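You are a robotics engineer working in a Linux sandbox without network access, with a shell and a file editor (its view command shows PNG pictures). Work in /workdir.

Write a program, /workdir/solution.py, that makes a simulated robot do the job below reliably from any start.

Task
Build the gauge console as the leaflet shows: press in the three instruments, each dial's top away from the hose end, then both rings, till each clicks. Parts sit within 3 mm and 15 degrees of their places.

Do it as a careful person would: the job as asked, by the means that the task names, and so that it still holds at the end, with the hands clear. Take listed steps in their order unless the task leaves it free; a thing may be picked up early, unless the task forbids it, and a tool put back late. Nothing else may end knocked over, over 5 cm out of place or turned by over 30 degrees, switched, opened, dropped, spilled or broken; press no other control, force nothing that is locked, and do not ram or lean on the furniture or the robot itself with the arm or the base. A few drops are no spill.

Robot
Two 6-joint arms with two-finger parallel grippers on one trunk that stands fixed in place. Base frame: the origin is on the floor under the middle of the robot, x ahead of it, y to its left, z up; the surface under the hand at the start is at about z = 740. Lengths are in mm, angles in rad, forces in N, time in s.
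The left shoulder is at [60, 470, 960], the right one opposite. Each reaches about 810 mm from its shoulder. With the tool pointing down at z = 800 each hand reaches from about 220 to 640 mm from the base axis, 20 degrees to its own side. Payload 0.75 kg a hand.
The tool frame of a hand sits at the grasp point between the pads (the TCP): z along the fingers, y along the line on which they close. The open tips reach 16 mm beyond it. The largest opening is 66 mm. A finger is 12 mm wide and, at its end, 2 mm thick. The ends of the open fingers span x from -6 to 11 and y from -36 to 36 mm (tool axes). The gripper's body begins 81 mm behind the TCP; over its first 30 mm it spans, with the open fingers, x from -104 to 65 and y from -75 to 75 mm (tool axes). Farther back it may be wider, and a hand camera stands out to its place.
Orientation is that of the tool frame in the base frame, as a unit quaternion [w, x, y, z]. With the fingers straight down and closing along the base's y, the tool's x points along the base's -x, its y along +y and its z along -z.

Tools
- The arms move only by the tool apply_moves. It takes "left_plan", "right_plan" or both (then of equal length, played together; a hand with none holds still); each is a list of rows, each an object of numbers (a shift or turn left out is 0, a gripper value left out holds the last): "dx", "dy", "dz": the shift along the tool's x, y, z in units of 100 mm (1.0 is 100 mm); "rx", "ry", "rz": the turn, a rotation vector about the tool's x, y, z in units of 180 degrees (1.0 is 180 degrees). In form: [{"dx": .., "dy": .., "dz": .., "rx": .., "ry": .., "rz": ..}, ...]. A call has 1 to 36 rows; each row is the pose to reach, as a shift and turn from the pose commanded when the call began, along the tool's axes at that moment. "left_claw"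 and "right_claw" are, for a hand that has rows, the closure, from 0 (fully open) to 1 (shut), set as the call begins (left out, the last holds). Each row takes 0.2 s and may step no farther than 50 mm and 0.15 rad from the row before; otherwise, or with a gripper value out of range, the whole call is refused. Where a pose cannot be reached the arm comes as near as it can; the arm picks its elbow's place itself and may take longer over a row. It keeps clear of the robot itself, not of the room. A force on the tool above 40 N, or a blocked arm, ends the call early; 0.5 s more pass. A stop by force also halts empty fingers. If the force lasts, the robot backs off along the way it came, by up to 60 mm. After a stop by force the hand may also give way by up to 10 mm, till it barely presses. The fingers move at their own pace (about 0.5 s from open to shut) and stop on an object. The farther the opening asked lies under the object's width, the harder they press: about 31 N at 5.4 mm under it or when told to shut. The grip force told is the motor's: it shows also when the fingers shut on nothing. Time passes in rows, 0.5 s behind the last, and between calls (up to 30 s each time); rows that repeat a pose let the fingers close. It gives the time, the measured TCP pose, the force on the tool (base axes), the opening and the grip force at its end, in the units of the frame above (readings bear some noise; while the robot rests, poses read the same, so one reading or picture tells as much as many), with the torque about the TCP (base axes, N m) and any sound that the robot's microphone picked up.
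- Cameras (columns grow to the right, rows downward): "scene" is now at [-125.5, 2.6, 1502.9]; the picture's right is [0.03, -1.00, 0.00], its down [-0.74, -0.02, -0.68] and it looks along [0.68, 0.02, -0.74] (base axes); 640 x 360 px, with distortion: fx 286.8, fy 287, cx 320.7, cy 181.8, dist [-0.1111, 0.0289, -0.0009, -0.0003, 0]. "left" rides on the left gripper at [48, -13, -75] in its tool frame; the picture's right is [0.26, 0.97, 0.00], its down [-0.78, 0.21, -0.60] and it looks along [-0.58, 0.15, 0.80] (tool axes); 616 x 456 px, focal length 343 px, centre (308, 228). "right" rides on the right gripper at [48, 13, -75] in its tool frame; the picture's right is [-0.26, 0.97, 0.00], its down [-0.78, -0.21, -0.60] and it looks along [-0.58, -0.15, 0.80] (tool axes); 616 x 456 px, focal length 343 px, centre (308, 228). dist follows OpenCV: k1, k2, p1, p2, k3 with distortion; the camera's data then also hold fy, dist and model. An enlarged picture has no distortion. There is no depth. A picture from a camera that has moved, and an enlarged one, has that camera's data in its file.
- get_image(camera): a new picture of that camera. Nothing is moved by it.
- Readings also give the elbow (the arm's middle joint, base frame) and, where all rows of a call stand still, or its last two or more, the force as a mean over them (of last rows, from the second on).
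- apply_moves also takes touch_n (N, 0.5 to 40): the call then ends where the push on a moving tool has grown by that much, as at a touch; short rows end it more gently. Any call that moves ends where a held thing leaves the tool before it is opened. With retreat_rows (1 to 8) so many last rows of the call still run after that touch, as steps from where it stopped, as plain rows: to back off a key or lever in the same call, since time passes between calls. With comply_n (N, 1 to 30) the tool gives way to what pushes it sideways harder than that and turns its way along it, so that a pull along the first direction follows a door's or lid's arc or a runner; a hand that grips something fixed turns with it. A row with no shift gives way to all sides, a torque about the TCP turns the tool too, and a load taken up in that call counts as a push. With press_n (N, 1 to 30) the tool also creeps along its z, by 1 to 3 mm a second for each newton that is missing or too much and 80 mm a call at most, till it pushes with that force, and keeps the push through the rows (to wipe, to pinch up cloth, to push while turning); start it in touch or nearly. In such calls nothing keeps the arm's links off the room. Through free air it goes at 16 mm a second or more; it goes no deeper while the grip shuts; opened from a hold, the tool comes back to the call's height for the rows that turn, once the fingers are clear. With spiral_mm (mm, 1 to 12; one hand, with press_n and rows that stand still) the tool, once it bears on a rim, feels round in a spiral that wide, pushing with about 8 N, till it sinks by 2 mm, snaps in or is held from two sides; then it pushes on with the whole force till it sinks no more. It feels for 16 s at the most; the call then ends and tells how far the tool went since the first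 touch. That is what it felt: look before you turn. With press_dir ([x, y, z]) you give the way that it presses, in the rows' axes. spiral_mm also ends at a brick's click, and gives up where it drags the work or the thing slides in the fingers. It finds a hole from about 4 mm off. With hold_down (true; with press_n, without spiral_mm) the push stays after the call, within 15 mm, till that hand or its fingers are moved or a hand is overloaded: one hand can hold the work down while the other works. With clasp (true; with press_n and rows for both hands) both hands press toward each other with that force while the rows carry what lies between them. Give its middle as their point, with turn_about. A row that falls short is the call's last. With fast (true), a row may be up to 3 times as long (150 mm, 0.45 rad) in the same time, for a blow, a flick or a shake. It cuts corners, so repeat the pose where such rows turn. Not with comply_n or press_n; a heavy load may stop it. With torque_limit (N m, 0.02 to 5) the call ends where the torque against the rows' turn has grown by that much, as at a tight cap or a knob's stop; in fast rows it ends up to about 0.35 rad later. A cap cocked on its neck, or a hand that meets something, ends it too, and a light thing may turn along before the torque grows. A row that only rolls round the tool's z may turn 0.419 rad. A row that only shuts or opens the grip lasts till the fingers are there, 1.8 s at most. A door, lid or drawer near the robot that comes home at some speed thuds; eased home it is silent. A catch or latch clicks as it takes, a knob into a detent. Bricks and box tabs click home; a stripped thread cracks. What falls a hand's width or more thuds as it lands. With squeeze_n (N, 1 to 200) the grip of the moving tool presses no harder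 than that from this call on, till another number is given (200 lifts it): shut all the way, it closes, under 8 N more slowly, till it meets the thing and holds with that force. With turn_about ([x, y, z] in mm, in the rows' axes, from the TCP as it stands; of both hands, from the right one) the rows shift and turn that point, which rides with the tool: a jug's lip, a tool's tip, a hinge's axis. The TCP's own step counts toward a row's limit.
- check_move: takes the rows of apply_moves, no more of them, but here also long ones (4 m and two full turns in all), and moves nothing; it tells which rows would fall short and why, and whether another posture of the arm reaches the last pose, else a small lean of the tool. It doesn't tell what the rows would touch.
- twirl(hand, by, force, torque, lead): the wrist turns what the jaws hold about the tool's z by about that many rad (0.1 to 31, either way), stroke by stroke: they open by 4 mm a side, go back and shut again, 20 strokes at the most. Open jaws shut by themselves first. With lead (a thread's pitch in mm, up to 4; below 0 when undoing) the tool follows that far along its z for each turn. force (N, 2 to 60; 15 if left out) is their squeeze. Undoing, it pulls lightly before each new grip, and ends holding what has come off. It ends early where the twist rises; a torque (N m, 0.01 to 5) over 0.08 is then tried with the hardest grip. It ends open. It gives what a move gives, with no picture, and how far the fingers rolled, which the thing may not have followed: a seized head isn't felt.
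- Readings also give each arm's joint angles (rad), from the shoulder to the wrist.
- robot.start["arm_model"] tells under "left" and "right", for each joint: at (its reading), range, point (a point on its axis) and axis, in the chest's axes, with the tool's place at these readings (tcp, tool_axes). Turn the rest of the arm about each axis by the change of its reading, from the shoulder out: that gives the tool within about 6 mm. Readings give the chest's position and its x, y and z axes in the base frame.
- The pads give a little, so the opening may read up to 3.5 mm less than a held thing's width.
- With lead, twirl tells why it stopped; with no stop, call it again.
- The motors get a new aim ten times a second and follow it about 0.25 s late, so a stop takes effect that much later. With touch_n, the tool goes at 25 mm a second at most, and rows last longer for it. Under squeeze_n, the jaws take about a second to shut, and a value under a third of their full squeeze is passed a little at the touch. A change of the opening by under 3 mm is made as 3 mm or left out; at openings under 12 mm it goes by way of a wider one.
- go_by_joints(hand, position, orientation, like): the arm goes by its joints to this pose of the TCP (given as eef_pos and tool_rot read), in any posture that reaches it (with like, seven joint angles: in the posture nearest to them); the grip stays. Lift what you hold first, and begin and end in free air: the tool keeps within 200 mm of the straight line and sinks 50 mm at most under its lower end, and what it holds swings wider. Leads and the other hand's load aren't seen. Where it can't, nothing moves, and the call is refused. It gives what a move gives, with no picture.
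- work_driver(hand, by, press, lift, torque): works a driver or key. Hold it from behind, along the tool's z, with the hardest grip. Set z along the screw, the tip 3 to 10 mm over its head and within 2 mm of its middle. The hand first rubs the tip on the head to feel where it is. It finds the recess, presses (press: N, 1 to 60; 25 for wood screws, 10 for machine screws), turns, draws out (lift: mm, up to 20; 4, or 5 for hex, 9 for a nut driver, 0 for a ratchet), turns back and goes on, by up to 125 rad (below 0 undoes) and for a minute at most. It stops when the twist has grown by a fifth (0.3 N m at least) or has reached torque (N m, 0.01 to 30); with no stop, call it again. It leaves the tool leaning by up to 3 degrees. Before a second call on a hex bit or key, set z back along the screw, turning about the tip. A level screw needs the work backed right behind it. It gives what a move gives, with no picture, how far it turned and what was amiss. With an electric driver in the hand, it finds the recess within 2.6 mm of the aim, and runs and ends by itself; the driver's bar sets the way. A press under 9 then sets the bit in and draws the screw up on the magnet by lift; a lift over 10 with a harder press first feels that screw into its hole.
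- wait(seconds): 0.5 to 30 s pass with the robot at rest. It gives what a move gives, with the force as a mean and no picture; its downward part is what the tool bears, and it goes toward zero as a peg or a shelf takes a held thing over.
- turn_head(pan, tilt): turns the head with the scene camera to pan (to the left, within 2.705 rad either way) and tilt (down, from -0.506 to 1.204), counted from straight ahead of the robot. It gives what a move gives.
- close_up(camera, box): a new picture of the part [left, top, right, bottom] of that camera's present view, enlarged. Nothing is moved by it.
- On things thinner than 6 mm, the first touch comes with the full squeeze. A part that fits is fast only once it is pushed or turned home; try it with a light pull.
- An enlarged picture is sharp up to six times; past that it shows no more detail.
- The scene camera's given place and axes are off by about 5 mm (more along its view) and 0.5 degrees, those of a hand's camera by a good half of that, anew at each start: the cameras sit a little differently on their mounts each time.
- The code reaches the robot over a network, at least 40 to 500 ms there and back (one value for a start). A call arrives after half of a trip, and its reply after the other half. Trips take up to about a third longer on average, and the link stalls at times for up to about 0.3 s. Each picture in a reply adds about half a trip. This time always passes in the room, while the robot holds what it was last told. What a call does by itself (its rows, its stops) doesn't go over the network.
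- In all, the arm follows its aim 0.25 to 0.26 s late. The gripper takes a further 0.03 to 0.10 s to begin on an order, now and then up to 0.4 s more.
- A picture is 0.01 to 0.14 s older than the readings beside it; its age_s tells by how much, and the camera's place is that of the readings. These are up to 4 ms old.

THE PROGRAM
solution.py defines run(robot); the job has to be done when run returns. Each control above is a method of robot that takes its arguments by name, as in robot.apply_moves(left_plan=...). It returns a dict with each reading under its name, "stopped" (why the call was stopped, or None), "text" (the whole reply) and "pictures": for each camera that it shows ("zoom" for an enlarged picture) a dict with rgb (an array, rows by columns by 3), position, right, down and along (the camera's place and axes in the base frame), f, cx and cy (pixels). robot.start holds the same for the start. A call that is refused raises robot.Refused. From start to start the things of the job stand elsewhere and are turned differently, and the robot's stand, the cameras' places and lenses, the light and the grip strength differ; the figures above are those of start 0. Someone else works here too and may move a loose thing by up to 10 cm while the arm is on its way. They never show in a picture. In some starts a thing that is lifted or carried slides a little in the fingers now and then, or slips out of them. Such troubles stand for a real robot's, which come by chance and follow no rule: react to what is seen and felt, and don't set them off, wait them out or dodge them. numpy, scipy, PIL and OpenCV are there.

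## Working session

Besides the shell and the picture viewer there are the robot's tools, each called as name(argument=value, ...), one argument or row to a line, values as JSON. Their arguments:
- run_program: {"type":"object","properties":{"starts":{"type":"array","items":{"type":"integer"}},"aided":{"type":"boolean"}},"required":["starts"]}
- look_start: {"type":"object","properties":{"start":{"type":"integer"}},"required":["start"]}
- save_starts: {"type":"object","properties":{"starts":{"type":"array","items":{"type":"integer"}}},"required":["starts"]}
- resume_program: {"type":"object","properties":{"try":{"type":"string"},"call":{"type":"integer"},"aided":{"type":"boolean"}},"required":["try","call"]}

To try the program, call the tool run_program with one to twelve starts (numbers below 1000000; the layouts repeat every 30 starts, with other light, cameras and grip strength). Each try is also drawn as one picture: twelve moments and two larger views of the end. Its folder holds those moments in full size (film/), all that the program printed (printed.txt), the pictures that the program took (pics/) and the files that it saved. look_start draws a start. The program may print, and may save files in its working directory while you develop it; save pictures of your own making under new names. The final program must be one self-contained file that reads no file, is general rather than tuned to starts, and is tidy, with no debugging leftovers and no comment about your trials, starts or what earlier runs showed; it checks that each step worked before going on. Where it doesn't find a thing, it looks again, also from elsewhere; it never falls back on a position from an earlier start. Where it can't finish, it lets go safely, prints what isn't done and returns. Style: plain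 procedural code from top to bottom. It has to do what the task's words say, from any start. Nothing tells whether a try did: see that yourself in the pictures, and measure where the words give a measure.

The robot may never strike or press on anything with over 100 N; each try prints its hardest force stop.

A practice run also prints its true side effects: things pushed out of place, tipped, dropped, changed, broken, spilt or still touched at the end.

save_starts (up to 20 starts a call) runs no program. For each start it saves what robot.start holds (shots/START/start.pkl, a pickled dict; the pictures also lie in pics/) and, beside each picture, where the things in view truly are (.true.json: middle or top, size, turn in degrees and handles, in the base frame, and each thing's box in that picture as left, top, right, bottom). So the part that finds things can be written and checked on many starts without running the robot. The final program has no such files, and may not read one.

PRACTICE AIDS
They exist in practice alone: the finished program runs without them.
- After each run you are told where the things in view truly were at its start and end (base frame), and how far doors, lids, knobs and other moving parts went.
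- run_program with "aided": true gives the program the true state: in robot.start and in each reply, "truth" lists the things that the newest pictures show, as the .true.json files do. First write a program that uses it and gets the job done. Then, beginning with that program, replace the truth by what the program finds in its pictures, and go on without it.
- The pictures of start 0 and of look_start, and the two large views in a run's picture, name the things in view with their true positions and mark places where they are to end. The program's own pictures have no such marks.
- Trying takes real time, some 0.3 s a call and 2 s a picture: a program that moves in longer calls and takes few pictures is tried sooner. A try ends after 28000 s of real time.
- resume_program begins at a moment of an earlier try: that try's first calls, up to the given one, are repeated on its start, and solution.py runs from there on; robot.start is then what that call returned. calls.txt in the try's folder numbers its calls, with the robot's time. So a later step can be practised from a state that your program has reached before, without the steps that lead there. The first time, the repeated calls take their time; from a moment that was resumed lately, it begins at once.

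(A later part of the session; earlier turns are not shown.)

```bash
cd /workdir; python3 -c "
import json,glob,pickle
for s in range(30):
    T={}
    for c in ['scene','left','right']:
        for t in json.load(open(f'shots/{s}/pics/000_{c}.true.json'))['things']:
            T[t['name']]=t
    d=pickle.load(open(f'shots/{s}/start.pkl','rb'))
    print('--',s,d['left_eef_pos'],d['right_eef_pos'],d['head pan, tilt'], d['chest position'])
    for n,t in T.items():
        print('   ',n,t['centre'],t.get('size'),t.get('yaw'),t.get('tilt'),t.get('foot_top_z'))
"
python3 -c "
from PIL import Image
for k in range(3):
    W=Image.new('RGB',(640*3,360*4))
    for i in range(10):
        W.paste(Image.open(f'shots/{k*10+i}/pics/000_scene.png'),((i%3)*640,(i//3)*360))
    W.save(f'/tmp/sc{k}.png')
"
```

```text
-- 0 [322.8, 142.1, 1002.4] [323.7, -139.7, 1011.2] [0.033, 0.829] [0.0, -0.1, 959.9]
    pressure gauge capsule [530.0, 145.0, 765.0] [52.0, 52.0, 29.0] -40.0 0 [751.0, 780.0]
    depth gauge capsule [510.0, -100.0, 763.0] [46.0, 46.0, 24.0] -155.0 0 [751.0, 775.0]
    compass capsule [565.0, -175.0, 765.0] [40.0, 40.0, 29.0] -60.0 0 [751.0, 780.0]
    gauge guard ring [590.0, 225.0, 756.0] [56.0, 56.0, 11.0] 90.0 0 [751.0, 762.0]
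    compass bezel [610.0, -95.0, 756.0] [45.0, 45.0, 11.0] 90.0 0 [751.0, 762.0]
    console boot [560.0, 20.0, 760.0] [63.0, 200.0, 18.0] -90.0 0 [751.0, 769.0]
    console job board [565.0, 20.0, 750.0] [560.0, 280.0, 21.0] -90.0 0 [740.0, 761.0]
    blue hose [502.0, -405.0, 744.0] None None None None
-- 1 [326.9, 133.4, 1053.9] [313.7, -161.9, 1085.5] [-0.375, 1.019] [0.1, 0.1, 959.9]
    pressure gauge capsule [530.0, 145.0, 765.0] [52.0, 52.0, 29.0] -40.0 0 [751.0, 780.0]
    depth gauge capsule [510.0, -100.0, 763.0] [46.0, 46.0, 24.0] -155.0 0 [751.0, 775.0]
    compass capsule [565.0, -175.0, 765.0] [40.0, 40.0, 29.0] -60.0 0 [751.0, 780.0]
    gauge guard ring [590.0, 225.0, 756.0] [56.0, 56.0, 11.0] 90.0 0 [751.0, 762.0]
    compass bezel [610.0, -95.0, 756.0] [45.0, 45.0, 11.0] 90.0 0 [751.0, 762.0]
    console boot [560.0, 20.0, 760.0] [63.0, 200.0, 18.0] -90.0 0 [751.0, 769.0]
    console job board [565.0, 20.0, 750.0] [560.0, 280.0, 21.0] -90.0 0 [740.0, 761.0]
-- 2 [331.1, 122.6, 985.1] [389.3, -147.2, 962.5] [0.007, 0.585] [-0.0, 0.0, 960.0]
    pressure gauge capsule [530.0, 145.0, 765.0] [52.0, 52.0, 29.0] -40.0 0 [751.0, 780.0]
    depth gauge capsule [510.0, -100.0, 763.0] [46.0, 46.0, 24.0] -155.0 0 [751.0, 775.0]
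    compass capsule [565.0, -175.0, 765.0] [40.0, 40.0, 29.0] -60.0 0 [751.0, 780.0]
    gauge guard ring [590.0, 225.0, 756.0] [56.0, 56.0, 11.0] 90.0 0 [751.0, 762.0]
    compass bezel [610.0, -95.0, 756.0] [45.0, 45.0, 11.0] 90.0 0 [751.0, 762.0]
    console boot [560.0, 20.0, 760.0] [63.0, 200.0, 18.0] -90.0 0 [751.0, 769.0]
    console job board [565.0, 20.0, 750.0] [560.0, 280.0, 21.0] -90.0 0 [740.0, 761.0]
    blue hose [502.0, -405.0, 744.0] None None None None
    blue hose plug [607.0, -437.0, 747.0] [16.0, 14.0, 51.0] -90.0 90 [740.0, 754.0]
-- 3 [321.4, 145.8, 1058.6] [328.7, -128.9, 1054.7] [-0.185, 0.78] [-0.0, 0.0, 959.9]
    pressure gauge capsule [530.0, 145.0, 765.0] [52.0, 52.0, 29.0] -40.0 0 [751.0, 780.0]
    depth gauge capsule [510.0, -100.0, 763.0] [46.0, 46.0, 24.0] -155.0 0 [751.0, 775.0]
    compass capsule [565.0, -175.0, 765.0] [40.0, 40.0, 29.0] -60.0 0 [751.0, 780.0]
    gauge guard ring [590.0, 225.0, 756.0] [56.0, 56.0, 11.0] 90.0 0 [751.0, 762.0]
    compass bezel [610.0, -95.0, 756.0] [45.0, 45.0, 11.0] 90.0 0 [751.0, 762.0]
    console boot [560.0, 20.0, 760.0] [63.0, 200.0, 18.0] -90.0 0 [751.0, 769.0]
    console job board [565.0, 20.0, 750.0] [560.0, 280.0, 21.0] -90.0 0 [740.0, 761.0]
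-- 4 [334.4, 112.9, 1005.2] [378.4, -174.4, 983.2] [0.428, 0.75] [-0.1, -0.1, 960.1]
    pressure gauge capsule [530.0, 145.0, 765.0] [52.0, 52.0, 29.0] -40.0 0 [751.0, 780.0]
    depth gauge capsule [510.0, -100.0, 763.0] [46.0, 46.0, 24.0] -155.0 0 [751.0, 775.0]
    compass capsule [565.0, -175.0, 765.0] [40.0, 40.0, 29.0] -60.0 0 [751.0, 780.0]
    gauge guard ring [590.0, 225.0, 756.0] [56.0, 56.0, 11.0] 90.0 0 [751.0, 762.0]
    compass bezel [610.0, -95.0, 756.0] [45.0, 45.0, 11.0] 90.0 0 [751.0, 762.0]
    console boot [560.0, 20.0, 760.0] [63.0, 200.0, 18.0] -90.0 0 [751.0, 769.0]
    blue hose [502.0, -405.0, 744.0] None None None None
    console job board [565.0, 20.0, 750.0] [560.0, 280.0, 21.0] -90.0 0 [740.0, 761.0]
    blue hose plug [607.0, -437.0, 747.0] [16.0, 14.0, 51.0] -90.0 90 [740.0, 754.0]
    red hose [502.0, -523.0, 744.0] None None None None
-- 5 [367.1, 198.9, 984.2] [329.1, -125.2, 1001.7] [0.202, 0.946] [0.1, -0.1, 959.9]
    pressure gauge capsule [530.0, 145.0, 765.0] [52.0, 52.0, 29.0] -40.0 0 [751.0, 780.0]
    depth gauge capsule [510.0, -100.0, 763.0] [46.0, 46.0, 24.0] -155.0 0 [751.0, 775.0]
    compass capsule [565.0, -175.0, 765.0] [40.0, 40.0, 29.0] -60.0 0 [751.0, 780.0]
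    gauge guard ring [590.0, 225.0, 756.0] [56.0, 56.0, 11.0] 90.0 0 [751.0, 762.0]
    compass bezel [610.0, -95.0, 756.0] [45.0, 45.0, 11.0] 90.0 0 [751.0, 762.0]
    console boot [560.0, 20.0, 760.0] [63.0, 200.0, 18.0] -90.0 0 [751.0, 769.0]
    console job board [565.0, 20.0, 750.0] [560.0, 280.0, 21.0] -90.0 0 [740.0, 761.0]
    blue hose [502.0, -405.0, 744.0] None None None None
    blue hose plug [607.0, -373.0, 747.0] [16.0, 14.0, 51.0] -90.0 90 [740.0, 754.0]
-- 6 [314.9, 160.5, 1072.3] [330.1, -123.3, 982.8] [-0.042, 0.616] [0.1, 0.0, 960.1]
    pressure gauge capsule [530.0, 145.0, 765.0] [52.0, 52.0, 29.0] -40.0 0 [751.0, 780.0]
    depth gauge capsule [510.0, -100.0, 763.0] [46.0, 46.0, 24.0] -155.0 0 [751.0, 775.0]
    compass capsule [565.0, -175.0, 765.0] [40.0, 40.0, 29.0] -60.0 0 [751.0, 780.0]
    gauge guard ring [590.0, 225.0, 756.0] [56.0, 56.0, 11.0] 90.0 0 [751.0, 762.0]
    compass bezel [610.0, -95.0, 756.0] [45.0, 45.0, 11.0] 90.0 0 [751.0, 762.0]
    console boot [560.0, 20.0, 760.0] [63.0, 200.0, 18.0] -90.0 0 [751.0, 769.0]
    console job board [565.0, 20.0, 750.0] [560.0, 280.0, 21.0] -90.0 0 [740.0, 761.0]
    blue hose [502.0, -405.0, 744.0] None None None None
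    blue hose plug [607.0, -373.0, 747.0] [16.0, 14.0, 51.0] -90.0 90 [740.0, 754.0]
-- 7 [372.6, 186.2, 1019.0] [328.7, -128.1, 1057.2] [-0.077, 0.764] [-0.2, -0.0, 959.8]
    pressure gauge capsule [530.0, 145.0, 765.0] [52.0, 52.0, 29.0] -40.0 0 [751.0, 780.0]
    depth gauge capsule [510.0, -100.0, 763.0] [46.0, 46.0, 24.0] -155.0 0 [751.0, 775.0]
    compass capsule [565.0, -175.0, 765.0] [40.0, 40.0, 29.0] -60.0 0 [751.0, 780.0]
    gauge guard ring [590.0, 225.0, 756.0] [56.0, 56.0, 11.0] 90.0 0 [751.0, 762.0]
    compass bezel [610.0, -95.0, 756.0] [45.0, 45.0, 11.0] 90.0 0 [751.0, 762.0]
    console boot [560.0, 20.0, 760.0] [63.0, 200.0, 18.0] -90.0 0 [751.0, 769.0]
    console job board [565.0, 20.0, 750.0] [560.0, 280.0, 21.0] -90.0 0 [740.0, 761.0]
-- 8 [379.6, 172.0, 986.5] [326.3, -714.9, 1008.1] [0.161, 0.646] [0.2, -0.1, 960.0]
    pressure gauge capsule [530.0, 145.0, 765.0] [52.0, 52.0, 29.0] -40.0 0 [751.0, 780.0]
    depth gauge capsule [510.0, -100.0, 763.0] [46.0, 46.0, 24.0] -155.0 0 [751.0, 775.0]
    compass capsule [565.0, -175.0, 765.0] [40.0, 40.0, 29.0] -60.0 0 [751.0, 780.0]
    gauge guard ring [590.0, 225.0, 756.0] [56.0, 56.0, 11.0] 90.0 0 [751.0, 762.0]
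    compass bezel [610.0, -95.0, 756.0] [45.0, 45.0, 11.0] 90.0 0 [751.0, 762.0]
    yellow hose [502.0, -759.0, 744.0] None None None None
    green hose [502.0, -641.0, 744.0] None None None None
    console boot [560.0, 20.0, 760.0] [63.0, 200.0, 18.0] -90.0 0 [751.0, 769.0]
    console job board [565.0, 20.0, 750.0] [560.0, 280.0, 21.0] -90.0 0 [740.0, 761.0]
    black hose [502.0, -877.0, 744.0] None None None None
    red hose [502.0, -523.0, 744.0] None None None None
    yellow hose plug [607.0, -791.0, 747.0] [16.0, 14.0, 51.0] -90.0 90 [740.0, 754.0]
    green hose plug [607.0, -609.0, 747.0] [16.0, 14.0, 51.0] -90.0 90 [740.0, 754.0]
    black hose plug [607.0, -845.0, 747.0] [16.0, 14.0, 51.0] -90.0 90 [740.0, 754.0]
-- 9 [271.4, 98.1, 1075.6] [328.1, -716.1, 1074.8] [0.087, 1.038] [0.0, -0.0, 959.9]
    pressure gauge capsule [530.0, 145.0, 765.0] [52.0, 52.0, 29.0] -40.0 0 [751.0, 780.0]
    depth gauge capsule [510.0, -100.0, 763.0] [46.0, 46.0, 24.0] -155.0 0 [751.0, 775.0]
    compass capsule [565.0, -175.0, 765.0] [40.0, 40.0, 29.0] -60.0 0 [751.0, 780.0]
    gauge guard ring [590.0, 225.0, 756.0] [56.0, 56.0, 11.0] 90.0 0 [751.0, 762.0]
    compass bezel [610.0, -95.0, 756.0] [45.0, 45.0, 11.0] 90.0 0 [751.0, 762.0]
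    yellow hose [502.0, -759.0, 744.0] None None None None
    green hose [503.0, -641.0, 744.0] None None None None
    black hose [503.0, -877.0, 744.0] None None None None
    red hose [502.0, -523.0, 744.0] None None None None
    yellow hose plug [608.0, -791.0, 747.0] [16.0, 14.0, 51.0] -90.0 90 [740.0, 754.0]
    green hose plug [608.0, -609.0, 747.0] [16.0, 14.0, 51.0] -90.0 90 [740.0, 754.0]
    console boot [560.0, 20.0, 760.0] [63.0, 200.0, 18.0] -90.0 0 [751.0, 769.0]
-- 10 [333.4, 115.4, 1041.2] [371.8, -188.5, 1001.4] [0.021, 0.908] [-0.0, 0.1, 960.0]
    pressure gauge capsule [530.0, 145.0, 765.0] [52.0, 52.0, 29.0] -40.0 0 [751.0, 780.0]
    depth gauge capsule [510.0, -100.0, 763.0] [46.0, 46.0, 24.0] -155.0 0 [751.0, 775.0]
    compass capsule [565.0, -175.0, 765.0] [40.0, 40.0, 29.0] -60.0 0 [751.0, 780.0]
    gauge guard ring [590.0, 225.0, 756.0] [56.0, 56.0, 11.0] 90.0 0 [751.0, 762.0]
    compass bezel [610.0, -95.0, 756.0] [45.0, 45.0, 11.0] 90.0 0 [751.0, 762.0]
    blue hose [502.0, -405.0, 744.0] None None None None
    console boot [560.0, 20.0, 760.0] [63.0, 200.0, 18.0] -90.0 0 [751.0, 769.0]
    console job board [565.0, 20.0, 750.0] [560.0, 280.0, 21.0] -90.0 0 [740.0, 761.0]
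    blue hose plug [608.0, -437.0, 747.0] [16.0, 14.0, 51.0] -90.0 90 [740.0, 754.0]
    red hose [502.0, -523.0, 744.0] None None None None
-- 11 [323.3, 718.0, 1004.5] [314.0, -162.2, 1042.1] [0.319, 0.885] [0.0, -0.0, 960.1]
    pressure gauge capsule [530.0, 145.0, 765.0] [52.0, 52.0, 29.0] -40.0 0 [751.0, 780.0]
    depth gauge capsule [510.0, -100.0, 763.0] [46.0, 46.0, 24.0] -155.0 0 [751.0, 775.0]
    compass capsule [565.0, -175.0, 765.0] [40.0, 40.0, 29.0] -60.0 0 [751.0, 780.0]
    gauge guard ring [590.0, 225.0, 756.0] [56.0, 56.0, 11.0] 90.0 0 [751.0, 762.0]
    compass bezel [610.0, -95.0, 756.0] [45.0, 45.0, 11.0] 90.0 0 [751.0, 762.0]
    console boot [560.0, 20.0, 760.0] [63.0, 200.0, 18.0] -90.0 0 [751.0, 769.0]
    console job board [565.0, 20.0, 750.0] [560.0, 280.0, 21.0] -90.0 0 [740.0, 761.0]
    blue hose [502.0, -405.0, 744.0] None None None None
-- 12 [330.3, 123.6, 998.6] [325.3, -715.1, 974.5] [0.105, 0.972] [0.0, 0.1, 959.9]
    pressure gauge capsule [530.0, 145.0, 765.0] [52.0, 52.0, 29.0] -40.0 0 [751.0, 780.0]
    depth gauge capsule [510.0, -100.0, 763.0] [46.0, 46.0, 24.0] -155.0 0 [751.0, 775.0]
    compass capsule [565.0, -175.0, 765.0] [40.0, 40.0, 29.0] -60.0 0 [751.0, 780.0]
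    gauge guard ring [590.0, 225.0, 756.0] [56.0, 56.0, 11.0] 90.0 0 [751.0, 762.0]
    compass bezel [610.0, -95.0, 756.0] [45.0, 45.0, 11.0] 90.0 0 [751.0, 762.0]
    yellow hose [502.0, -759.0, 744.0] None None None None
    green hose [502.0, -641.0, 744.0] None None None None
    black hose [502.0, -877.0, 744.0] None None None None
    red hose [502.0, -523.0, 744.0] None None None None
    console boot [560.0, 20.0, 760.0] [63.0, 200.0, 18.0] -90.0 0 [751.0, 769.0]
    console job board [565.0, 20.0, 750.0] [560.0, 280.0, 21.0] -90.0 0 [740.0, 761.0]
    yellow hose plug [607.0, -791.0, 747.0] [16.0, 14.0, 51.0] -90.0 90 [740.0, 754.0]
    green hose plug [607.0, -609.0, 747.0] [16.0, 14.0, 51.0] -90.0 90 [740.0, 754.0]
    black hose plug [607.0, -845.0, 747.0] [16.0, 14.0, 51.0] -90.0 90 [740.0, 754.0]
-- 13 [313.1, 164.9, 1064.5] [327.0, -715.9, 1050.8] [0.222, 0.826] [0.0, -0.1, 960.0]
    pressure gauge capsule [530.0, 145.0, 765.0] [52.0, 52.0, 29.0] -40.0 0 [751.0, 780.0]
    depth gauge capsule [510.0, -100.0, 763.0] [46.0, 46.0, 24.0] -155.0 0 [751.0, 775.0]
    compass capsule [565.0, -175.0, 765.0] [40.0, 40.0, 29.0] -60.0 0 [751.0, 780.0]
    gauge guard ring [590.0, 225.0, 756.0] [56.0, 56.0, 11.0] 90.0 0 [751.0, 762.0]
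    compass bezel [610.0, -95.0, 756.0] [45.0, 45.0, 11.0] 90.0 0 [751.0, 762.0]
    yellow hose [502.0, -759.0, 744.0] None None None None
    green hose [502.0, -641.0, 744.0] None None None None
    black hose [502.0, -877.0, 744.0] None None None None
    red hose [502.0, -523.0, 744.0] None None None None
    yellow hose plug [607.0, -791.0, 747.0] [16.0, 14.0, 51.0] -90.0 90 [740.0, 754.0]
    green hose plug [607.0, -609.0, 747.0] [16.0, 14.0, 51.0] -90.0 90 [740.0, 754.0]
    console boot [560.0, 20.0, 760.0] [63.0, 200.0, 18.0] -90.0 0 [751.0, 769.0]
    black hose plug [607.0, -845.0, 747.0] [16.0, 14.0, 51.0] -90.0 90 [740.0, 754.0]
    console job board [565.0, 20.0, 750.0] [560.0, 280.0, 21.0] -90.0 0 [740.0, 761.0]
-- 14 [373.1, 186.8, 1019.5] [326.3, -715.1, 1005.6] [0.117, 0.716] [0.1, 0.2, 959.8]
    pressure gauge capsule [530.0, 145.0, 765.0] [52.0, 52.0, 29.0] -40.0 0 [751.0, 780.0]
    depth gauge capsule [510.0, -100.0, 763.0] [46.0, 46.0, 24.0] -155.0 0 [751.0, 775.0]
    compass capsule [565.0, -175.0, 765.0] [40.0, 40.0, 29.0] -60.0 0 [751.0, 780.0]
    gauge guard ring [590.0, 225.0, 756.0] [56.0, 56.0, 11.0] 90.0 0 [751.0, 762.0]
    compass bezel [610.0, -95.0, 756.0] [45.0, 45.0, 11.0] 90.0 0 [751.0, 762.0]
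    yellow hose [502.0, -759.0, 744.0] None None None None
    green hose [503.0, -641.0, 744.0] None None None None
    black hose [503.0, -877.0, 744.0] None None None None
    console boot [560.0, 20.0, 760.0] [63.0, 200.0, 18.0] -90.0 0 [751.0, 769.0]
    red hose [502.0, -523.0, 744.0] None None None None
    console job board [565.0, 20.0, 750.0] [560.0, 280.0, 21.0] -90.0 0 [740.0, 761.0]
    yellow hose plug [608.0, -791.0, 747.0] [16.0, 14.0, 51.0] -90.0 90 [740.0, 754.0]
    green hose plug [608.0, -609.0, 747.0] [16.0, 14.0, 51.0] -90.0 90 [740.0, 754.0]
    black hose plug [608.0, -845.0, 747.0] [16.0, 14.0, 51.0] -90.0 90 [740.0, 754.0]
-- 15 [330.1, 125.3, 991.0] [322.9, -141.7, 1005.5] [-0.22, 0.909] [-0.0, -0.1, 960.0]
    pressure gauge capsule [530.0, 145.0, 765.0] [52.0, 52.0, 29.0] -40.0 0 [751.0, 780.0]
    depth gauge capsule [510.0, -100.0, 763.0] [46.0, 46.0, 24.0] -155.0 0 [751.0, 775.0]
    compass capsule [565.0, -175.0, 765.0] [40.0, 40.0, 29.0] -60.0 0 [751.0, 780.0]
    gauge guard ring [590.0, 225.0, 756.0] [56.0, 56.0, 11.0] 90.0 0 [751.0, 762.0]
    compass bezel [610.0, -95.0, 756.0] [45.0, 45.0, 11.0] 90.0 0 [751.0, 762.0]
    console boot [560.0, 20.0, 760.0] [63.0, 200.0, 18.0] -90.0 0 [751.0, 769.0]
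    console job board [565.0, 20.0, 750.0] [560.0, 280.0, 21.0] -90.0 0 [740.0, 761.0]
    blue hose [502.0, -405.0, 744.0] None None None None
    blue hose plug [607.0, -373.0, 747.0] [16.0, 14.0, 51.0] -90.0 90 [740.0, 754.0]
-- 16 [373.4, 186.7, 986.8] [323.9, -140.5, 1042.0] [-0.188, 1.084] [-0.0, 0.1, 960.0]
    pressure gauge capsule [530.0, 145.0, 765.0] [52.0, 52.0, 29.0] -40.0 0 [751.0, 780.0]
    depth gauge capsule [510.0, -100.0, 763.0] [46.0, 46.0, 24.0] -155.0 0 [751.0, 775.0]
    compass capsule [565.0, -175.0, 765.0] [40.0, 40.0, 29.0] -60.0 0 [751.0, 780.0]
    gauge guard ring [590.0, 225.0, 756.0] [56.0, 56.0, 11.0] 90.0 0 [751.0, 762.0]
    compass bezel [610.0, -95.0, 756.0] [45.0, 45.0, 11.0] 90.0 0 [751.0, 762.0]
    console boot [560.0, 20.0, 760.0] [63.0, 200.0, 18.0] -90.0 0 [751.0, 769.0]
    console job board [565.0, 20.0, 750.0] [560.0, 280.0, 21.0] -90.0 0 [740.0, 761.0]
    blue hose [502.0, -405.0, 744.0] None None None None
-- 17 [384.8, 160.0, 962.5] [327.6, -716.3, 1068.0] [0.028, 0.593] [0.1, -0.1, 960.0]
    pressure gauge capsule [530.0, 145.0, 765.0] [52.0, 52.0, 29.0] -40.0 0 [751.0, 780.0]
    depth gauge capsule [510.0, -100.0, 763.0] [46.0, 46.0, 24.0] -155.0 0 [751.0, 775.0]
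    compass capsule [565.0, -175.0, 765.0] [40.0, 40.0, 29.0] -60.0 0 [751.0, 780.0]
    gauge guard ring [590.0, 225.0, 756.0] [56.0, 56.0, 11.0] 90.0 0 [751.0, 762.0]
    compass bezel [610.0, -95.0, 756.0] [45.0, 45.0, 11.0] 90.0 0 [751.0, 762.0]
    console boot [560.0, 20.0, 760.0] [63.0, 200.0, 18.0] -90.0 0 [751.0, 769.0]
    console job board [565.0, 20.0, 750.0] [560.0, 280.0, 21.0] -90.0 0 [740.0, 761.0]
    yellow hose [502.0, -759.0, 744.0] None None None None
    green hose [502.0, -641.0, 744.0] None None None None
    black hose [502.0, -877.0, 744.0] None None None None
    red hose [502.0, -523.0, 744.0] None None None None
    yellow hose plug [607.0, -791.0, 747.0] [16.0, 14.0, 51.0] -90.0 90 [740.0, 754.0]
    green hose plug [607.0, -609.0, 747.0] [16.0, 14.0, 51.0] -90.0 90 [740.0, 754.0]
    black hose plug [607.0, -845.0, 747.0] [16.0, 14.0, 51.0] -90.0 90 [740.0, 754.0]
-- 18 [371.1, 190.7, 1028.2] [318.4, -152.0, 1066.4] [-0.014, 0.967] [-0.0, 0.1, 960.0]
    pressure gauge capsule [530.0, 145.0, 765.0] [52.0, 52.0, 29.0] -40.0 0 [751.0, 780.0]
    depth gauge capsule [510.0, -100.0, 763.0] [46.0, 46.0, 24.0] -155.0 0 [751.0, 775.0]
    compass capsule [565.0, -175.0, 765.0] [40.0, 40.0, 29.0] -60.0 0 [751.0, 780.0]
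    gauge guard ring [590.0, 225.0, 756.0] [56.0, 56.0, 11.0] 90.0 0 [751.0, 762.0]
    compass bezel [610.0, -95.0, 756.0] [45.0, 45.0, 11.0] 90.0 0 [751.0, 762.0]
    console boot [560.0, 20.0, 760.0] [63.0, 200.0, 18.0] -90.0 0 [751.0, 769.0]
    console job board [565.0, 20.0, 750.0] [560.0, 280.0, 21.0] -90.0 0 [740.0, 761.0]
    blue hose [502.0, -405.0, 744.0] None None None None
-- 19 [262.8, 121.8, 1079.7] [333.3, -115.8, 1039.4] [0.325, 0.853] [0.1, 0.1, 960.2]
    pressure gauge capsule [530.0, 145.0, 765.0] [52.0, 52.0, 29.0] -40.0 0 [751.0, 780.0]
    depth gauge capsule [510.0, -100.0, 763.0] [46.0, 46.0, 24.0] -155.0 0 [751.0, 775.0]
    compass capsule [565.0, -175.0, 765.0] [40.0, 40.0, 29.0] -60.0 0 [751.0, 780.0]
    gauge guard ring [590.0, 225.0, 756.0] [56.0, 56.0, 11.0] 90.0 0 [751.0, 762.0]
    compass bezel [610.0, -95.0, 756.0] [45.0, 45.0, 11.0] 90.0 0 [751.0, 762.0]
    console boot [560.0, 20.0, 760.0] [63.0, 200.0, 18.0] -90.0 0 [751.0, 769.0]
    console job board [565.0, 20.0, 750.0] [560.0, 280.0, 21.0] -90.0 0 [740.0, 761.0]
    blue hose [502.0, -405.0, 744.0] None None None None
-- 20 [320.1, 149.0, 1033.2] [327.0, -716.4, 1067.9] [-0.113, 0.869] [0.1, -0.0, 960.0]
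    pressure gauge capsule [530.0, 145.0, 765.0] [52.0, 52.0, 29.0] -40.0 0 [751.0, 780.0]
    depth gauge capsule [510.0, -100.0, 763.0] [46.0, 46.0, 24.0] -155.0 0 [751.0, 775.0]
    compass capsule [565.0, -175.0, 765.0] [40.0, 40.0, 29.0] -60.0 0 [751.0, 780.0]
    gauge guard ring [590.0, 225.0, 756.0] [56.0, 56.0, 11.0] 90.0 0 [751.0, 762.0]
    compass bezel [610.0, -95.0, 756.0] [45.0, 45.0, 11.0] 90.0 0 [751.0, 762.0]
    yellow hose [502.0, -759.0, 744.0] None None None None
    green hose [503.0, -641.0, 744.0] None None None None
    console boot [560.0, 20.0, 760.0] [63.0, 200.0, 18.0] -90.0 0 [751.0, 769.0]
    console job board [565.0, 20.0, 750.0] [560.0, 280.0, 21.0] -90.0 0 [740.0, 761.0]
    black hose [503.0, -877.0, 744.0] None None None None
    red hose [502.0, -523.0, 744.0] None None None None
    yellow hose plug [608.0, -791.0, 747.0] [16.0, 14.0, 51.0] -90.0 90 [740.0, 754.0]
    green hose plug [608.0, -609.0, 747.0] [16.0, 14.0, 51.0] -90.0 90 [740.0, 754.0]
    black hose plug [608.0, -845.0, 747.0] [16.0, 14.0, 51.0] -90.0 90 [740.0, 754.0]
-- 21 [315.4, 160.1, 1045.8] [373.7, -184.7, 1013.0] [0.112, 0.946] [-0.1, -0.1, 960.2]
    pressure gauge capsule [530.0, 145.0, 765.0] [52.0, 52.0, 29.0] -40.0 0 [751.0, 780.0]
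    depth gauge capsule [510.0, -100.0, 763.0] [46.0, 46.0, 24.0] -155.0 0 [751.0, 775.0]
    compass capsule [565.0, -175.0, 765.0] [40.0, 40.0, 29.0] -60.0 0 [751.0, 780.0]
    gauge guard ring [590.0, 225.0, 756.0] [56.0, 56.0, 11.0] 90.0 0 [751.0, 762.0]
    compass bezel [610.0, -95.0, 756.0] [45.0, 45.0, 11.0] 90.0 0 [751.0, 762.0]
    blue hose [502.0, -405.0, 744.0] None None None None
    console boot [560.0, 20.0, 760.0] [63.0, 200.0, 18.0] -90.0 0 [751.0, 769.0]
    console job board [565.0, 20.0, 750.0] [560.0, 280.0, 21.0] -90.0 0 [740.0, 761.0]
    blue hose plug [607.0, -437.0, 747.0] [16.0, 14.0, 51.0] -90.0 90 [740.0, 754.0]
-- 22 [369.1, 195.2, 994.5] [329.8, -124.6, 1009.3] [-0.304, 0.726] [-0.1, -0.1, 960.1]
    pressure gauge capsule [530.0, 145.0, 765.0] [52.0, 52.0, 29.0] -40.0 0 [751.0, 780.0]
    depth gauge capsule [510.0, -100.0, 763.0] [46.0, 46.0, 24.0] -155.0 0 [751.0, 775.0]
    compass capsule [565.0, -175.0, 765.0] [40.0, 40.0, 29.0] -60.0 0 [751.0, 780.0]
    gauge guard ring [590.0, 225.0, 756.0] [56.0, 56.0, 11.0] 90.0 0 [751.0, 762.0]
    compass bezel [610.0, -95.0, 756.0] [45.0, 45.0, 11.0] 90.0 0 [751.0, 762.0]
    console boot [560.0, 20.0, 760.0] [63.0, 200.0, 18.0] -90.0 0 [751.0, 769.0]
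    console job board [565.0, 20.0, 750.0] [560.0, 280.0, 21.0] -90.0 0 [740.0, 761.0]
    blue hose [502.0, -405.0, 744.0] None None None None
-- 23 [328.9, 127.1, 1001.4] [275.3, -87.1, 1065.3] [0.386, 1.059] [0.1, -0.1, 960.0]
    pressure gauge capsule [530.0, 145.0, 765.0] [52.0, 52.0, 29.0] -40.0 0 [751.0, 780.0]
    depth gauge capsule [510.0, -100.0, 763.0] [46.0, 46.0, 24.0] -155.0 0 [751.0, 775.0]
    compass capsule [565.0, -175.0, 765.0] [40.0, 40.0, 29.0] -60.0 0 [751.0, 780.0]
    gauge guard ring [590.0, 225.0, 756.0] [56.0, 56.0, 11.0] 90.0 0 [751.0, 762.0]
    compass bezel [610.0, -95.0, 756.0] [45.0, 45.0, 11.0] 90.0 0 [751.0, 762.0]
    console boot [560.0, 20.0, 760.0] [63.0, 200.0, 18.0] -90.0 0 [751.0, 769.0]
    console job board [565.0, 20.0, 750.0] [560.0, 280.0, 21.0] -90.0 0 [740.0, 761.0]
-- 24 [320.0, 150.4, 1058.6] [310.5, -168.7, 1045.1] [0.054, 0.955] [-0.1, 0.1, 959.8]
    pressure gauge capsule [530.0, 145.0, 765.0] [52.0, 52.0, 29.0] -40.0 0 [751.0, 780.0]
    depth gauge capsule [510.0, -100.0, 763.0] [46.0, 46.0, 24.0] -155.0 0 [751.0, 775.0]
    compass capsule [565.0, -175.0, 765.0] [40.0, 40.0, 29.0] -60.0 0 [751.0, 780.0]
    gauge guard ring [590.0, 225.0, 756.0] [56.0, 56.0, 11.0] 90.0 0 [751.0, 762.0]
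    compass bezel [610.0, -95.0, 756.0] [45.0, 45.0, 11.0] 90.0 0 [751.0, 762.0]
    console boot [560.0, 20.0, 760.0] [63.0, 200.0, 18.0] -90.0 0 [751.0, 769.0]
    console job board [565.0, 20.0, 750.0] [560.0, 280.0, 21.0] -90.0 0 [740.0, 761.0]
    blue hose [502.0, -405.0, 744.0] None None None None
-- 25 [313.7, 161.9, 1057.2] [326.8, -715.8, 1041.6] [-0.049, 0.862] [0.1, 0.0, 960.1]
    pressure gauge capsule [530.0, 145.0, 765.0] [52.0, 52.0, 29.0] -40.0 0 [751.0, 780.0]
    depth gauge capsule [510.0, -100.0, 763.0] [46.0, 46.0, 24.0] -155.0 0 [751.0, 775.0]
    compass capsule [565.0, -175.0, 765.0] [40.0, 40.0, 29.0] -60.0 0 [751.0, 780.0]
    gauge guard ring [590.0, 225.0, 756.0] [56.0, 56.0, 11.0] 90.0 0 [751.0, 762.0]
    compass bezel [610.0, -95.0, 756.0] [45.0, 45.0, 11.0] 90.0 0 [751.0, 762.0]
    yellow hose [502.0, -759.0, 744.0] None None None None
    green hose [503.0, -641.0, 744.0] None None None None
    black hose [503.0, -877.0, 744.0] None None None None
    red hose [502.0, -523.0, 744.0] None None None None
    yellow hose plug [608.0, -791.0, 747.0] [16.0, 14.0, 51.0] -90.0 90 [740.0, 754.0]
    green hose plug [608.0, -609.0, 747.0] [16.0, 14.0, 51.0] -90.0 90 [740.0, 754.0]
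    console boot [560.0, 20.0, 760.0] [63.0, 200.0, 18.0] -90.0 0 [751.0, 769.0]
    black hose plug [608.0, -845.0, 747.0] [16.0, 14.0, 51.0] -90.0 90 [740.0, 754.0]
    console job board [565.0, 20.0, 750.0] [560.0, 280.0, 21.0] -90.0 0 [740.0, 761.0]
-- 26 [322.7, 717.8, 986.2] [326.0, -715.2, 994.6] [-0.119, 0.716] [-0.0, 0.1, 960.1]
    pressure gauge capsule [530.0, 145.0, 765.0] [52.0, 52.0, 29.0] -40.0 0 [751.0, 780.0]
    depth gauge capsule [510.0, -100.0, 763.0] [46.0, 46.0, 24.0] -155.0 0 [751.0, 775.0]
    compass capsule [565.0, -175.0, 765.0] [40.0, 40.0, 29.0] -60.0 0 [751.0, 780.0]
    gauge guard ring [590.0, 225.0, 756.0] [56.0, 56.0, 11.0] 90.0 0 [751.0, 762.0]
    compass bezel [610.0, -95.0, 756.0] [45.0, 45.0, 11.0] 90.0 0 [751.0, 762.0]
    yellow hose [502.0, -759.0, 744.0] None None None None
    green hose [502.0, -641.0, 744.0] None None None None
    black hose [502.0, -877.0, 744.0] None None None None
    red hose [502.0, -523.0, 744.0] None None None None
    yellow hose plug [607.0, -791.0, 747.0] [16.0, 14.0, 51.0] -90.0 90 [740.0, 754.0]
    green hose plug [607.0, -609.0, 747.0] [16.0, 14.0, 51.0] -90.0 90 [740.0, 754.0]
    black hose plug [607.0, -845.0, 747.0] [16.0, 14.0, 51.0] -90.0 90 [740.0, 754.0]
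    red hose plug [607.0, -555.0, 747.0] [16.0, 14.0, 51.0] -90.0 90 [740.0, 754.0]
    orange hose [502.0, -995.0, 744.0] None None None None
-- 27 [309.3, 170.6, 1060.2] [383.6, -162.5, 984.7] [-0.274, 0.806] [-0.2, 0.1, 960.1]
    pressure gauge capsule [530.0, 145.0, 765.0] [52.0, 52.0, 29.0] -40.0 0 [751.0, 780.0]
    depth gauge capsule [510.0, -100.0, 763.0] [46.0, 46.0, 24.0] -155.0 0 [751.0, 775.0]
    compass capsule [565.0, -175.0, 765.0] [40.0, 40.0, 29.0] -60.0 0 [751.0, 780.0]
    gauge guard ring [590.0, 225.0, 756.0] [56.0, 56.0, 11.0] 90.0 0 [751.0, 762.0]
    compass bezel [610.0, -95.0, 756.0] [45.0, 45.0, 11.0] 90.0 0 [751.0, 762.0]
    console boot [560.0, 20.0, 760.0] [63.0, 200.0, 18.0] -90.0 0 [751.0, 769.0]
    console job board [565.0, 20.0, 750.0] [560.0, 280.0, 21.0] -90.0 0 [740.0, 761.0]
    blue hose [502.0, -405.0, 744.0] None None None None
    blue hose plug [607.0, -437.0, 747.0] [16.0, 14.0, 51.0] -90.0 90 [740.0, 754.0]
-- 28 [268.6, 106.8, 1074.7] [329.4, -125.5, 1018.2] [0.382, 0.885] [0.0, -0.0, 960.1]
    pressure gauge capsule [530.0, 145.0, 765.0] [52.0, 52.0, 29.0] -40.0 0 [751.0, 780.0]
    depth gauge capsule [510.0, -100.0, 763.0] [46.0, 46.0, 24.0] -155.0 0 [751.0, 775.0]
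    compass capsule [565.0, -175.0, 765.0] [40.0, 40.0, 29.0] -60.0 0 [751.0, 780.0]
    gauge guard ring [590.0, 225.0, 756.0] [56.0, 56.0, 11.0] 90.0 0 [751.0, 762.0]
    compass bezel [610.0, -95.0, 756.0] [45.0, 45.0, 11.0] 90.0 0 [751.0, 762.0]
    console boot [560.0, 20.0, 760.0] [63.0, 200.0, 18.0] -90.0 0 [751.0, 769.0]
    console job board [565.0, 20.0, 750.0] [560.0, 280.0, 21.0] -90.0 0 [740.0, 761.0]
    blue hose [502.0, -405.0, 744.0] None None None None
-- 29 [317.5, 154.2, 1033.1] [271.5, -97.4, 1064.9] [0.082, 0.841] [0.1, -0.2, 959.9]
    pressure gauge capsule [530.0, 145.0, 765.0] [52.0, 52.0, 29.0] -40.0 0 [751.0, 780.0]
    depth gauge capsule [510.0, -100.0, 763.0] [46.0, 46.0, 24.0] -155.0 0 [751.0, 775.0]
    compass capsule [565.0, -175.0, 765.0] [40.0, 40.0, 29.0] -60.0 0 [751.0, 780.0]
    gauge guard ring [590.0, 225.0, 756.0] [56.0, 56.0, 11.0] 90.0 0 [751.0, 762.0]
    compass bezel [610.0, -95.0, 756.0] [45.0, 45.0, 11.0] 90.0 0 [751.0, 762.0]
    console boot [560.0, 20.0, 760.0] [63.0, 200.0, 18.0] -90.0 0 [751.0, 769.0]
    console job board [565.0, 20.0, 750.0] [560.0, 280.0, 21.0] -90.0 0 [740.0, 761.0]
```

View /tmp/sc0.png

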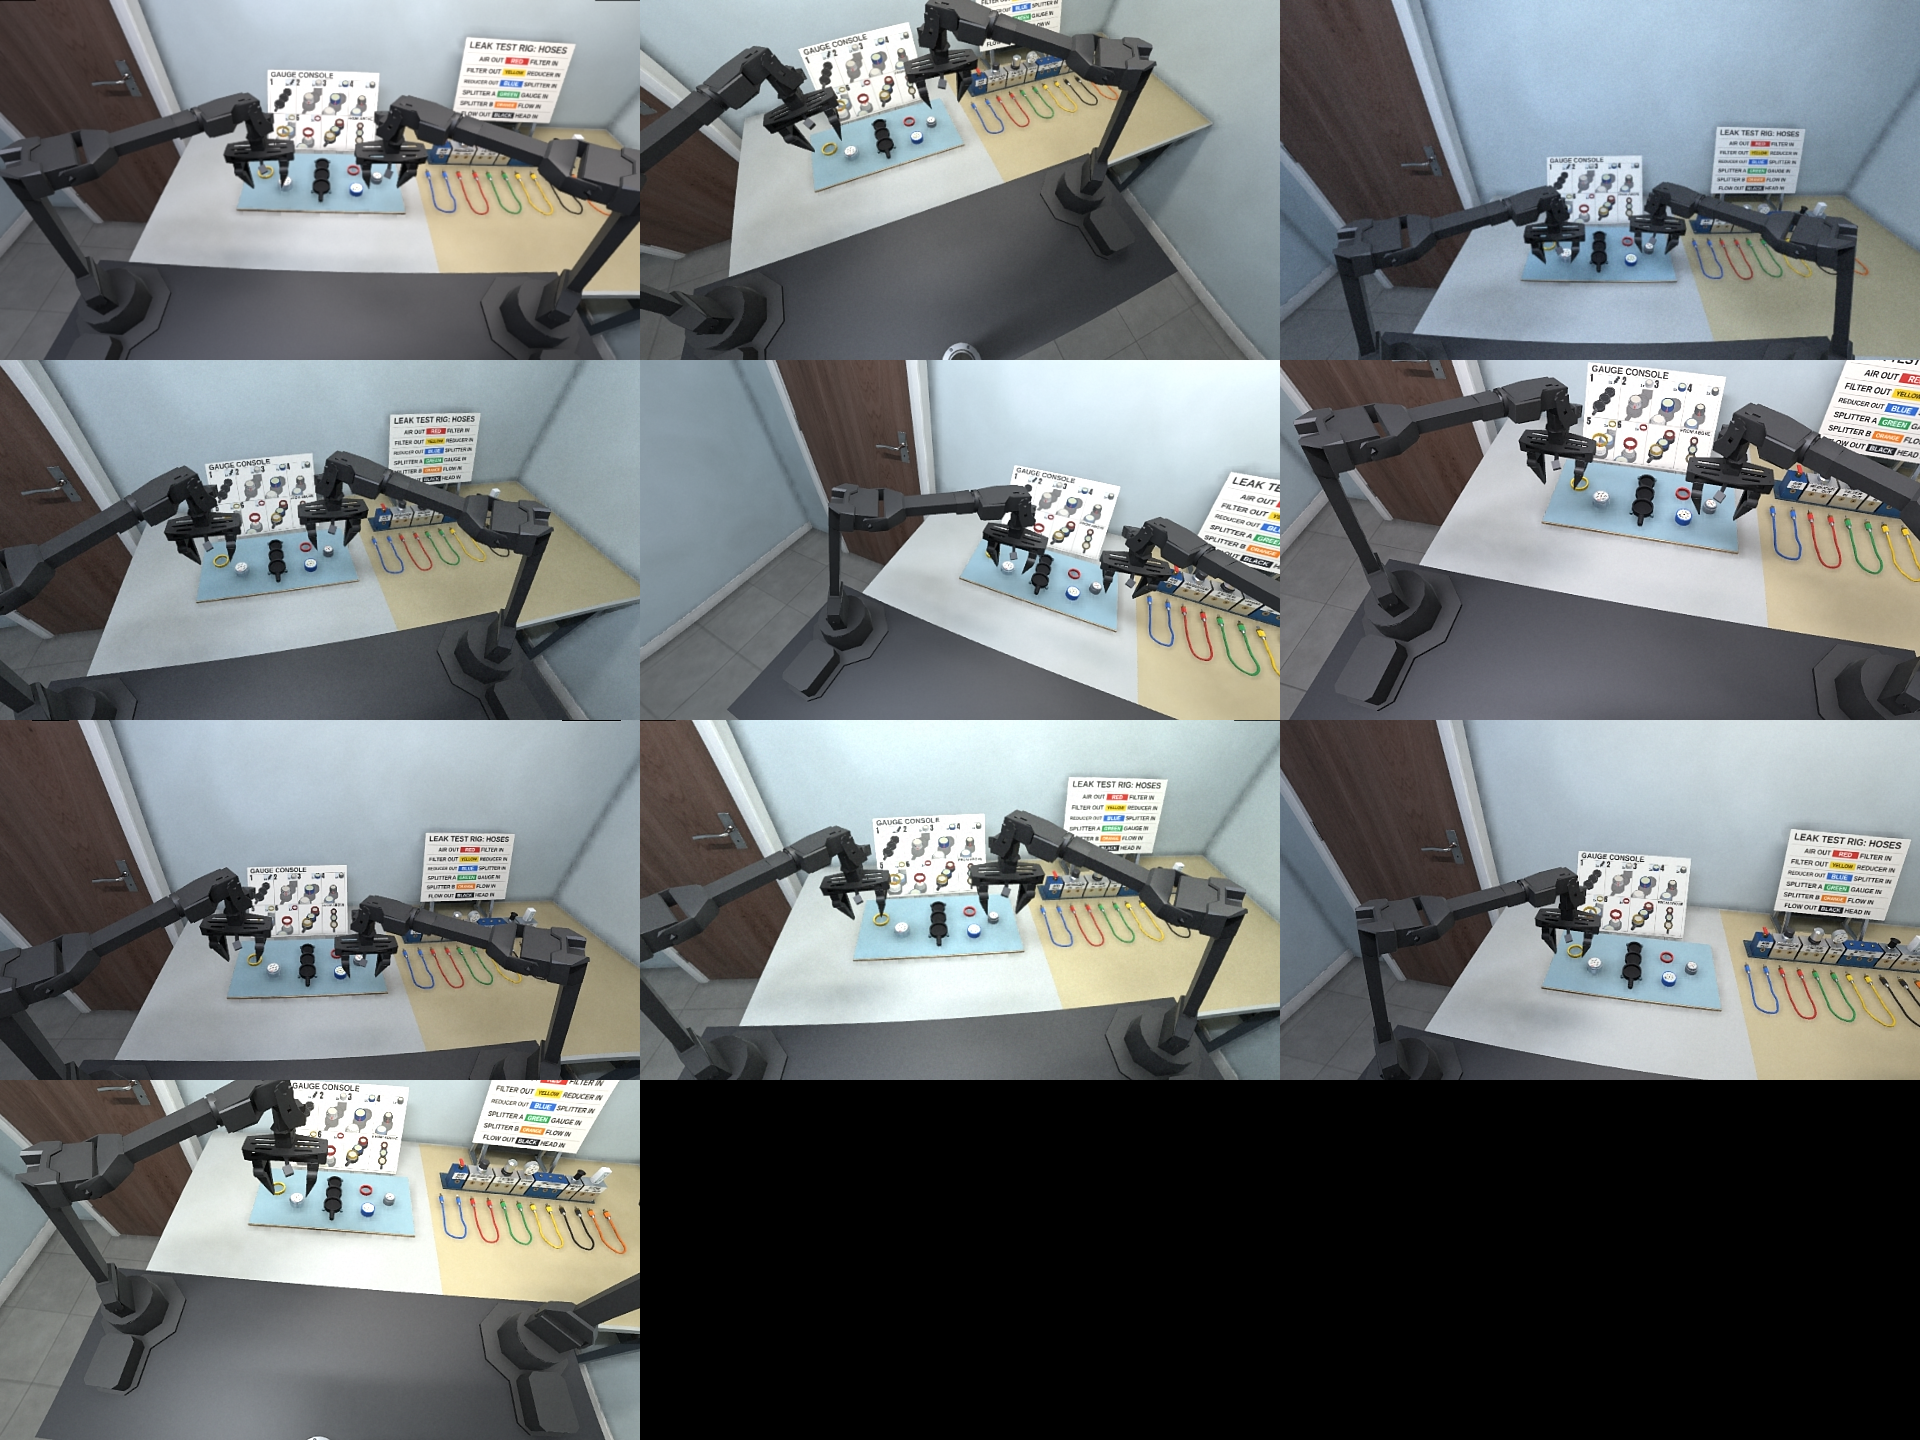

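```bash
cd /workdir; cat > solution.py <<'EOF'
import numpy as np, cv2, pickle
from scipy.spatial.transform import Rotation as Rot

def run(robot):
    r = robot.turn_head(pan=0.0, tilt=0.8)
    print(r.keys())
    r = robot.get_image(camera="scene")
    print(r["text"])
    p = r["pictures"]["scene"]
    def px(P):
        d = np.array(P) - p["position"]
        z = d @ p["along"]
        return p["cx"] + p["f"] * (d @ p["right"]) / z, p["cy"] + p["f"] * (d @ p["down"]) / z
    for P, w in [((790, 20, 900), 70), ((560, 20, 760), 60), ((560, 20, 760), 30)]:
        u, v = px(P)
        r = robot.close_up(camera="scene", box=[int(u - w), int(v - w * .75), int(u + w), int(v + w * .75)])
        z = r["pictures"]["zoom"]
        print(r["text"], {k: (v if k != "rgb" else v.shape) for k, v in z.items()})
EOF
```

```text
(no output)
```

run_program(
  starts=[26],
  aided=true,
)

```text
start 26: the program ran to its end; ended at 3 s after 5 calls; force stops 0; side effects: none; picture: runs/004_start26/film.png
truly, at the start (base frame, mm): pressure gauge capsule middle [530.0, 145.0, 765.0], turned -40.0 degrees; depth gauge capsule middle [510.0, -100.0, 763.0], turned -155.0 degrees; compass capsule middle [565.0, -175.0, 765.0], turned -60.0 degrees; gauge guard ring middle [590.0, 225.0, 756.0], turned 90.0 degrees; compass bezel middle [610.0, -95.0, 756.0], turned 90.0 degrees; yellow hose middle [502.0, -759.0, 744.0]; green hose middle [502.0, -641.0, 744.0]; black hose middle [502.0, -877.0, 744.0]; red hose middle [502.0, -523.0, 744.0]; yellow hose plug middle [607.0, -727.0, 747.0], turned -90.0 degrees; green hose plug middle [607.0, -673.0, 747.0], turned -90.0 degrees; yellow hose plug middle [607.0, -791.0, 747.0], turned -90.0 degrees; green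 hose plug middle [607.0, -609.0, 747.0], turned -90.0 degrees; black hose plug middle [607.0, -845.0, 747.0], turned -90.0 degrees; red hose plug middle [607.0, -555.0, 747.0], turned -90.0 degrees; orange hose middle [502.0, -995.0, 744.0]
truly, at the end (base frame, mm): pressure gauge capsule middle [530.0, 145.0, 765.0], turned -40.0 degrees; depth gauge capsule middle [510.0, -100.0, 763.0], turned -155.0 degrees; compass capsule middle [565.0, -175.0, 765.0], turned -60.0 degrees; gauge guard ring middle [590.0, 225.0, 756.0], turned 90.0 degrees; compass bezel middle [610.0, -95.0, 756.0], turned 90.0 degrees; yellow hose middle [502.0, -759.0, 744.0]; green hose middle [502.0, -641.0, 744.0]; black hose middle [502.0, -877.0, 744.0]; red hose middle [502.0, -523.0, 744.0]; yellow hose plug middle [607.0, -727.0, 747.0], turned -90.0 degrees; green hose plug middle [607.0, -673.0, 747.0], turned -90.0 degrees; yellow hose plug middle [607.0, -791.0, 747.0], turned -90.0 degrees; green hose plug middle [607.0, -609.0, 747.0], turned -90.0 degrees; black hose plug middle [607.0, -845.0, 747.0], turned -90.0 degrees; red hose plug middle [607.0, -555.0, 747.0], turned -90.0 degrees; orange hose middle [502.0, -995.0, 744.0]
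dict_keys(['stopped', 'text', 'time', 'left_eef_pos', 'left_tool_rot', 'left_contact_force', 'left_moment', 'left_gripper_width', 'left_finger_force', 'left_joint angles', 'left_elbow', 'right_eef_pos', 'right_tool_rot', 'right_contact_force', 'right_moment', 'right_gripper_width', 'right_finger_force', 'right_joint angles', 'right_elbow', 'chest position', 'chest axes', 'head pan, tilt', 'truth', 'pictures'])
taken
3.33 times; it has an f, cx and cy of its own {'position': array([-1.1970e+02,  1.0000e-01,  1.5011e+03]), 'right': array([ 8.e-04, -1.e+00,  0.e+00]), 'down': array([-7.166e-01, -6.000e-04, -6.975e-01]), 'along': array([ 6.975e-01,  6.000e-04, -7.166e-01]), 'f': 953.7, 'cx': 339.4, 'cy': 394.4, 'age_s': 0.054, 'rgb': (358, 640, 3)}
3.95 times; it has an f, cx and cy of its own {'position': array([-1.1970e+02,  1.0000e-01,  1.5011e+03]), 'right': array([ 8.e-04, -1.e+00,  0.e+00]), 'down': array([-7.166e-01, -6.000e-04, -6.975e-01]), 'along': array([ 6.975e-01,  6.000e-04, -7.166e-01]), 'f': 1132.1, 'cx': 342.9, 'cy': 146.1, 'age_s': 0.029, 'rgb': (358, 640, 3)}
7.95 times; it has an f, cx and cy of its own {'position': array([-1.1970e+02,  1.0000e-01,  1.5011e+03]), 'right': array([ 8.e-04, -1.e+00,  0.e+00]), 'down': array([-7.166e-01, -6.000e-04, -6.975e-01]), 'along': array([ 6.975e-01,  6.000e-04, -7.166e-01]), 'f': 2280.1, 'cx': 365.5, 'cy': 117.7, 'age_s': 0.024, 'rgb': (358, 640, 3)}
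```

```bash
cd /workdir; ls -R runs/004_start26 | head -40; cat runs/004_start26/calls.txt
```

```text
runs/004_start26:
calls.txt
film
film.png
pics
printed.txt
solution.py

runs/004_start26/film:
00_0s.png
01_0s.png
02_0s.png
03_1s.png
04_1s.png
05_1s.png
06_1s.png
07_1s.png
08_1s.png
09_3s.png
10_3s.png
11_3s.png

runs/004_start26/pics:
000_left.json
000_left.png
000_right.json
000_right.png
000_scene.json
000_scene.png
002_scene.json
002_scene.png
003_zoom.json
003_zoom.png
004_zoom.json
004_zoom.png
005_zoom.json
005_zoom.png
1 1.2 s turn_head
2 1.4 s get_image
3 1.8 s close_up
4 2.1 s close_up
5 2.4 s close_up
```

```bash
cd /workdir; python3 -c "
from PIL import Image
W=Image.new('RGB',(1280,358*2+716))
W.paste(Image.open('runs/004_start26/pics/003_zoom.png').resize((1280,716),Image.LANCZOS),(0,0))
W.paste(Image.open('runs/004_start26/pics/004_zoom.png'),(0,716))
W.paste(Image.open('runs/004_start26/pics/005_zoom.png'),(640,716))
W.crop((0,0,1280,1074)).save('/tmp/a.png')"
```

```text
(no output)
```

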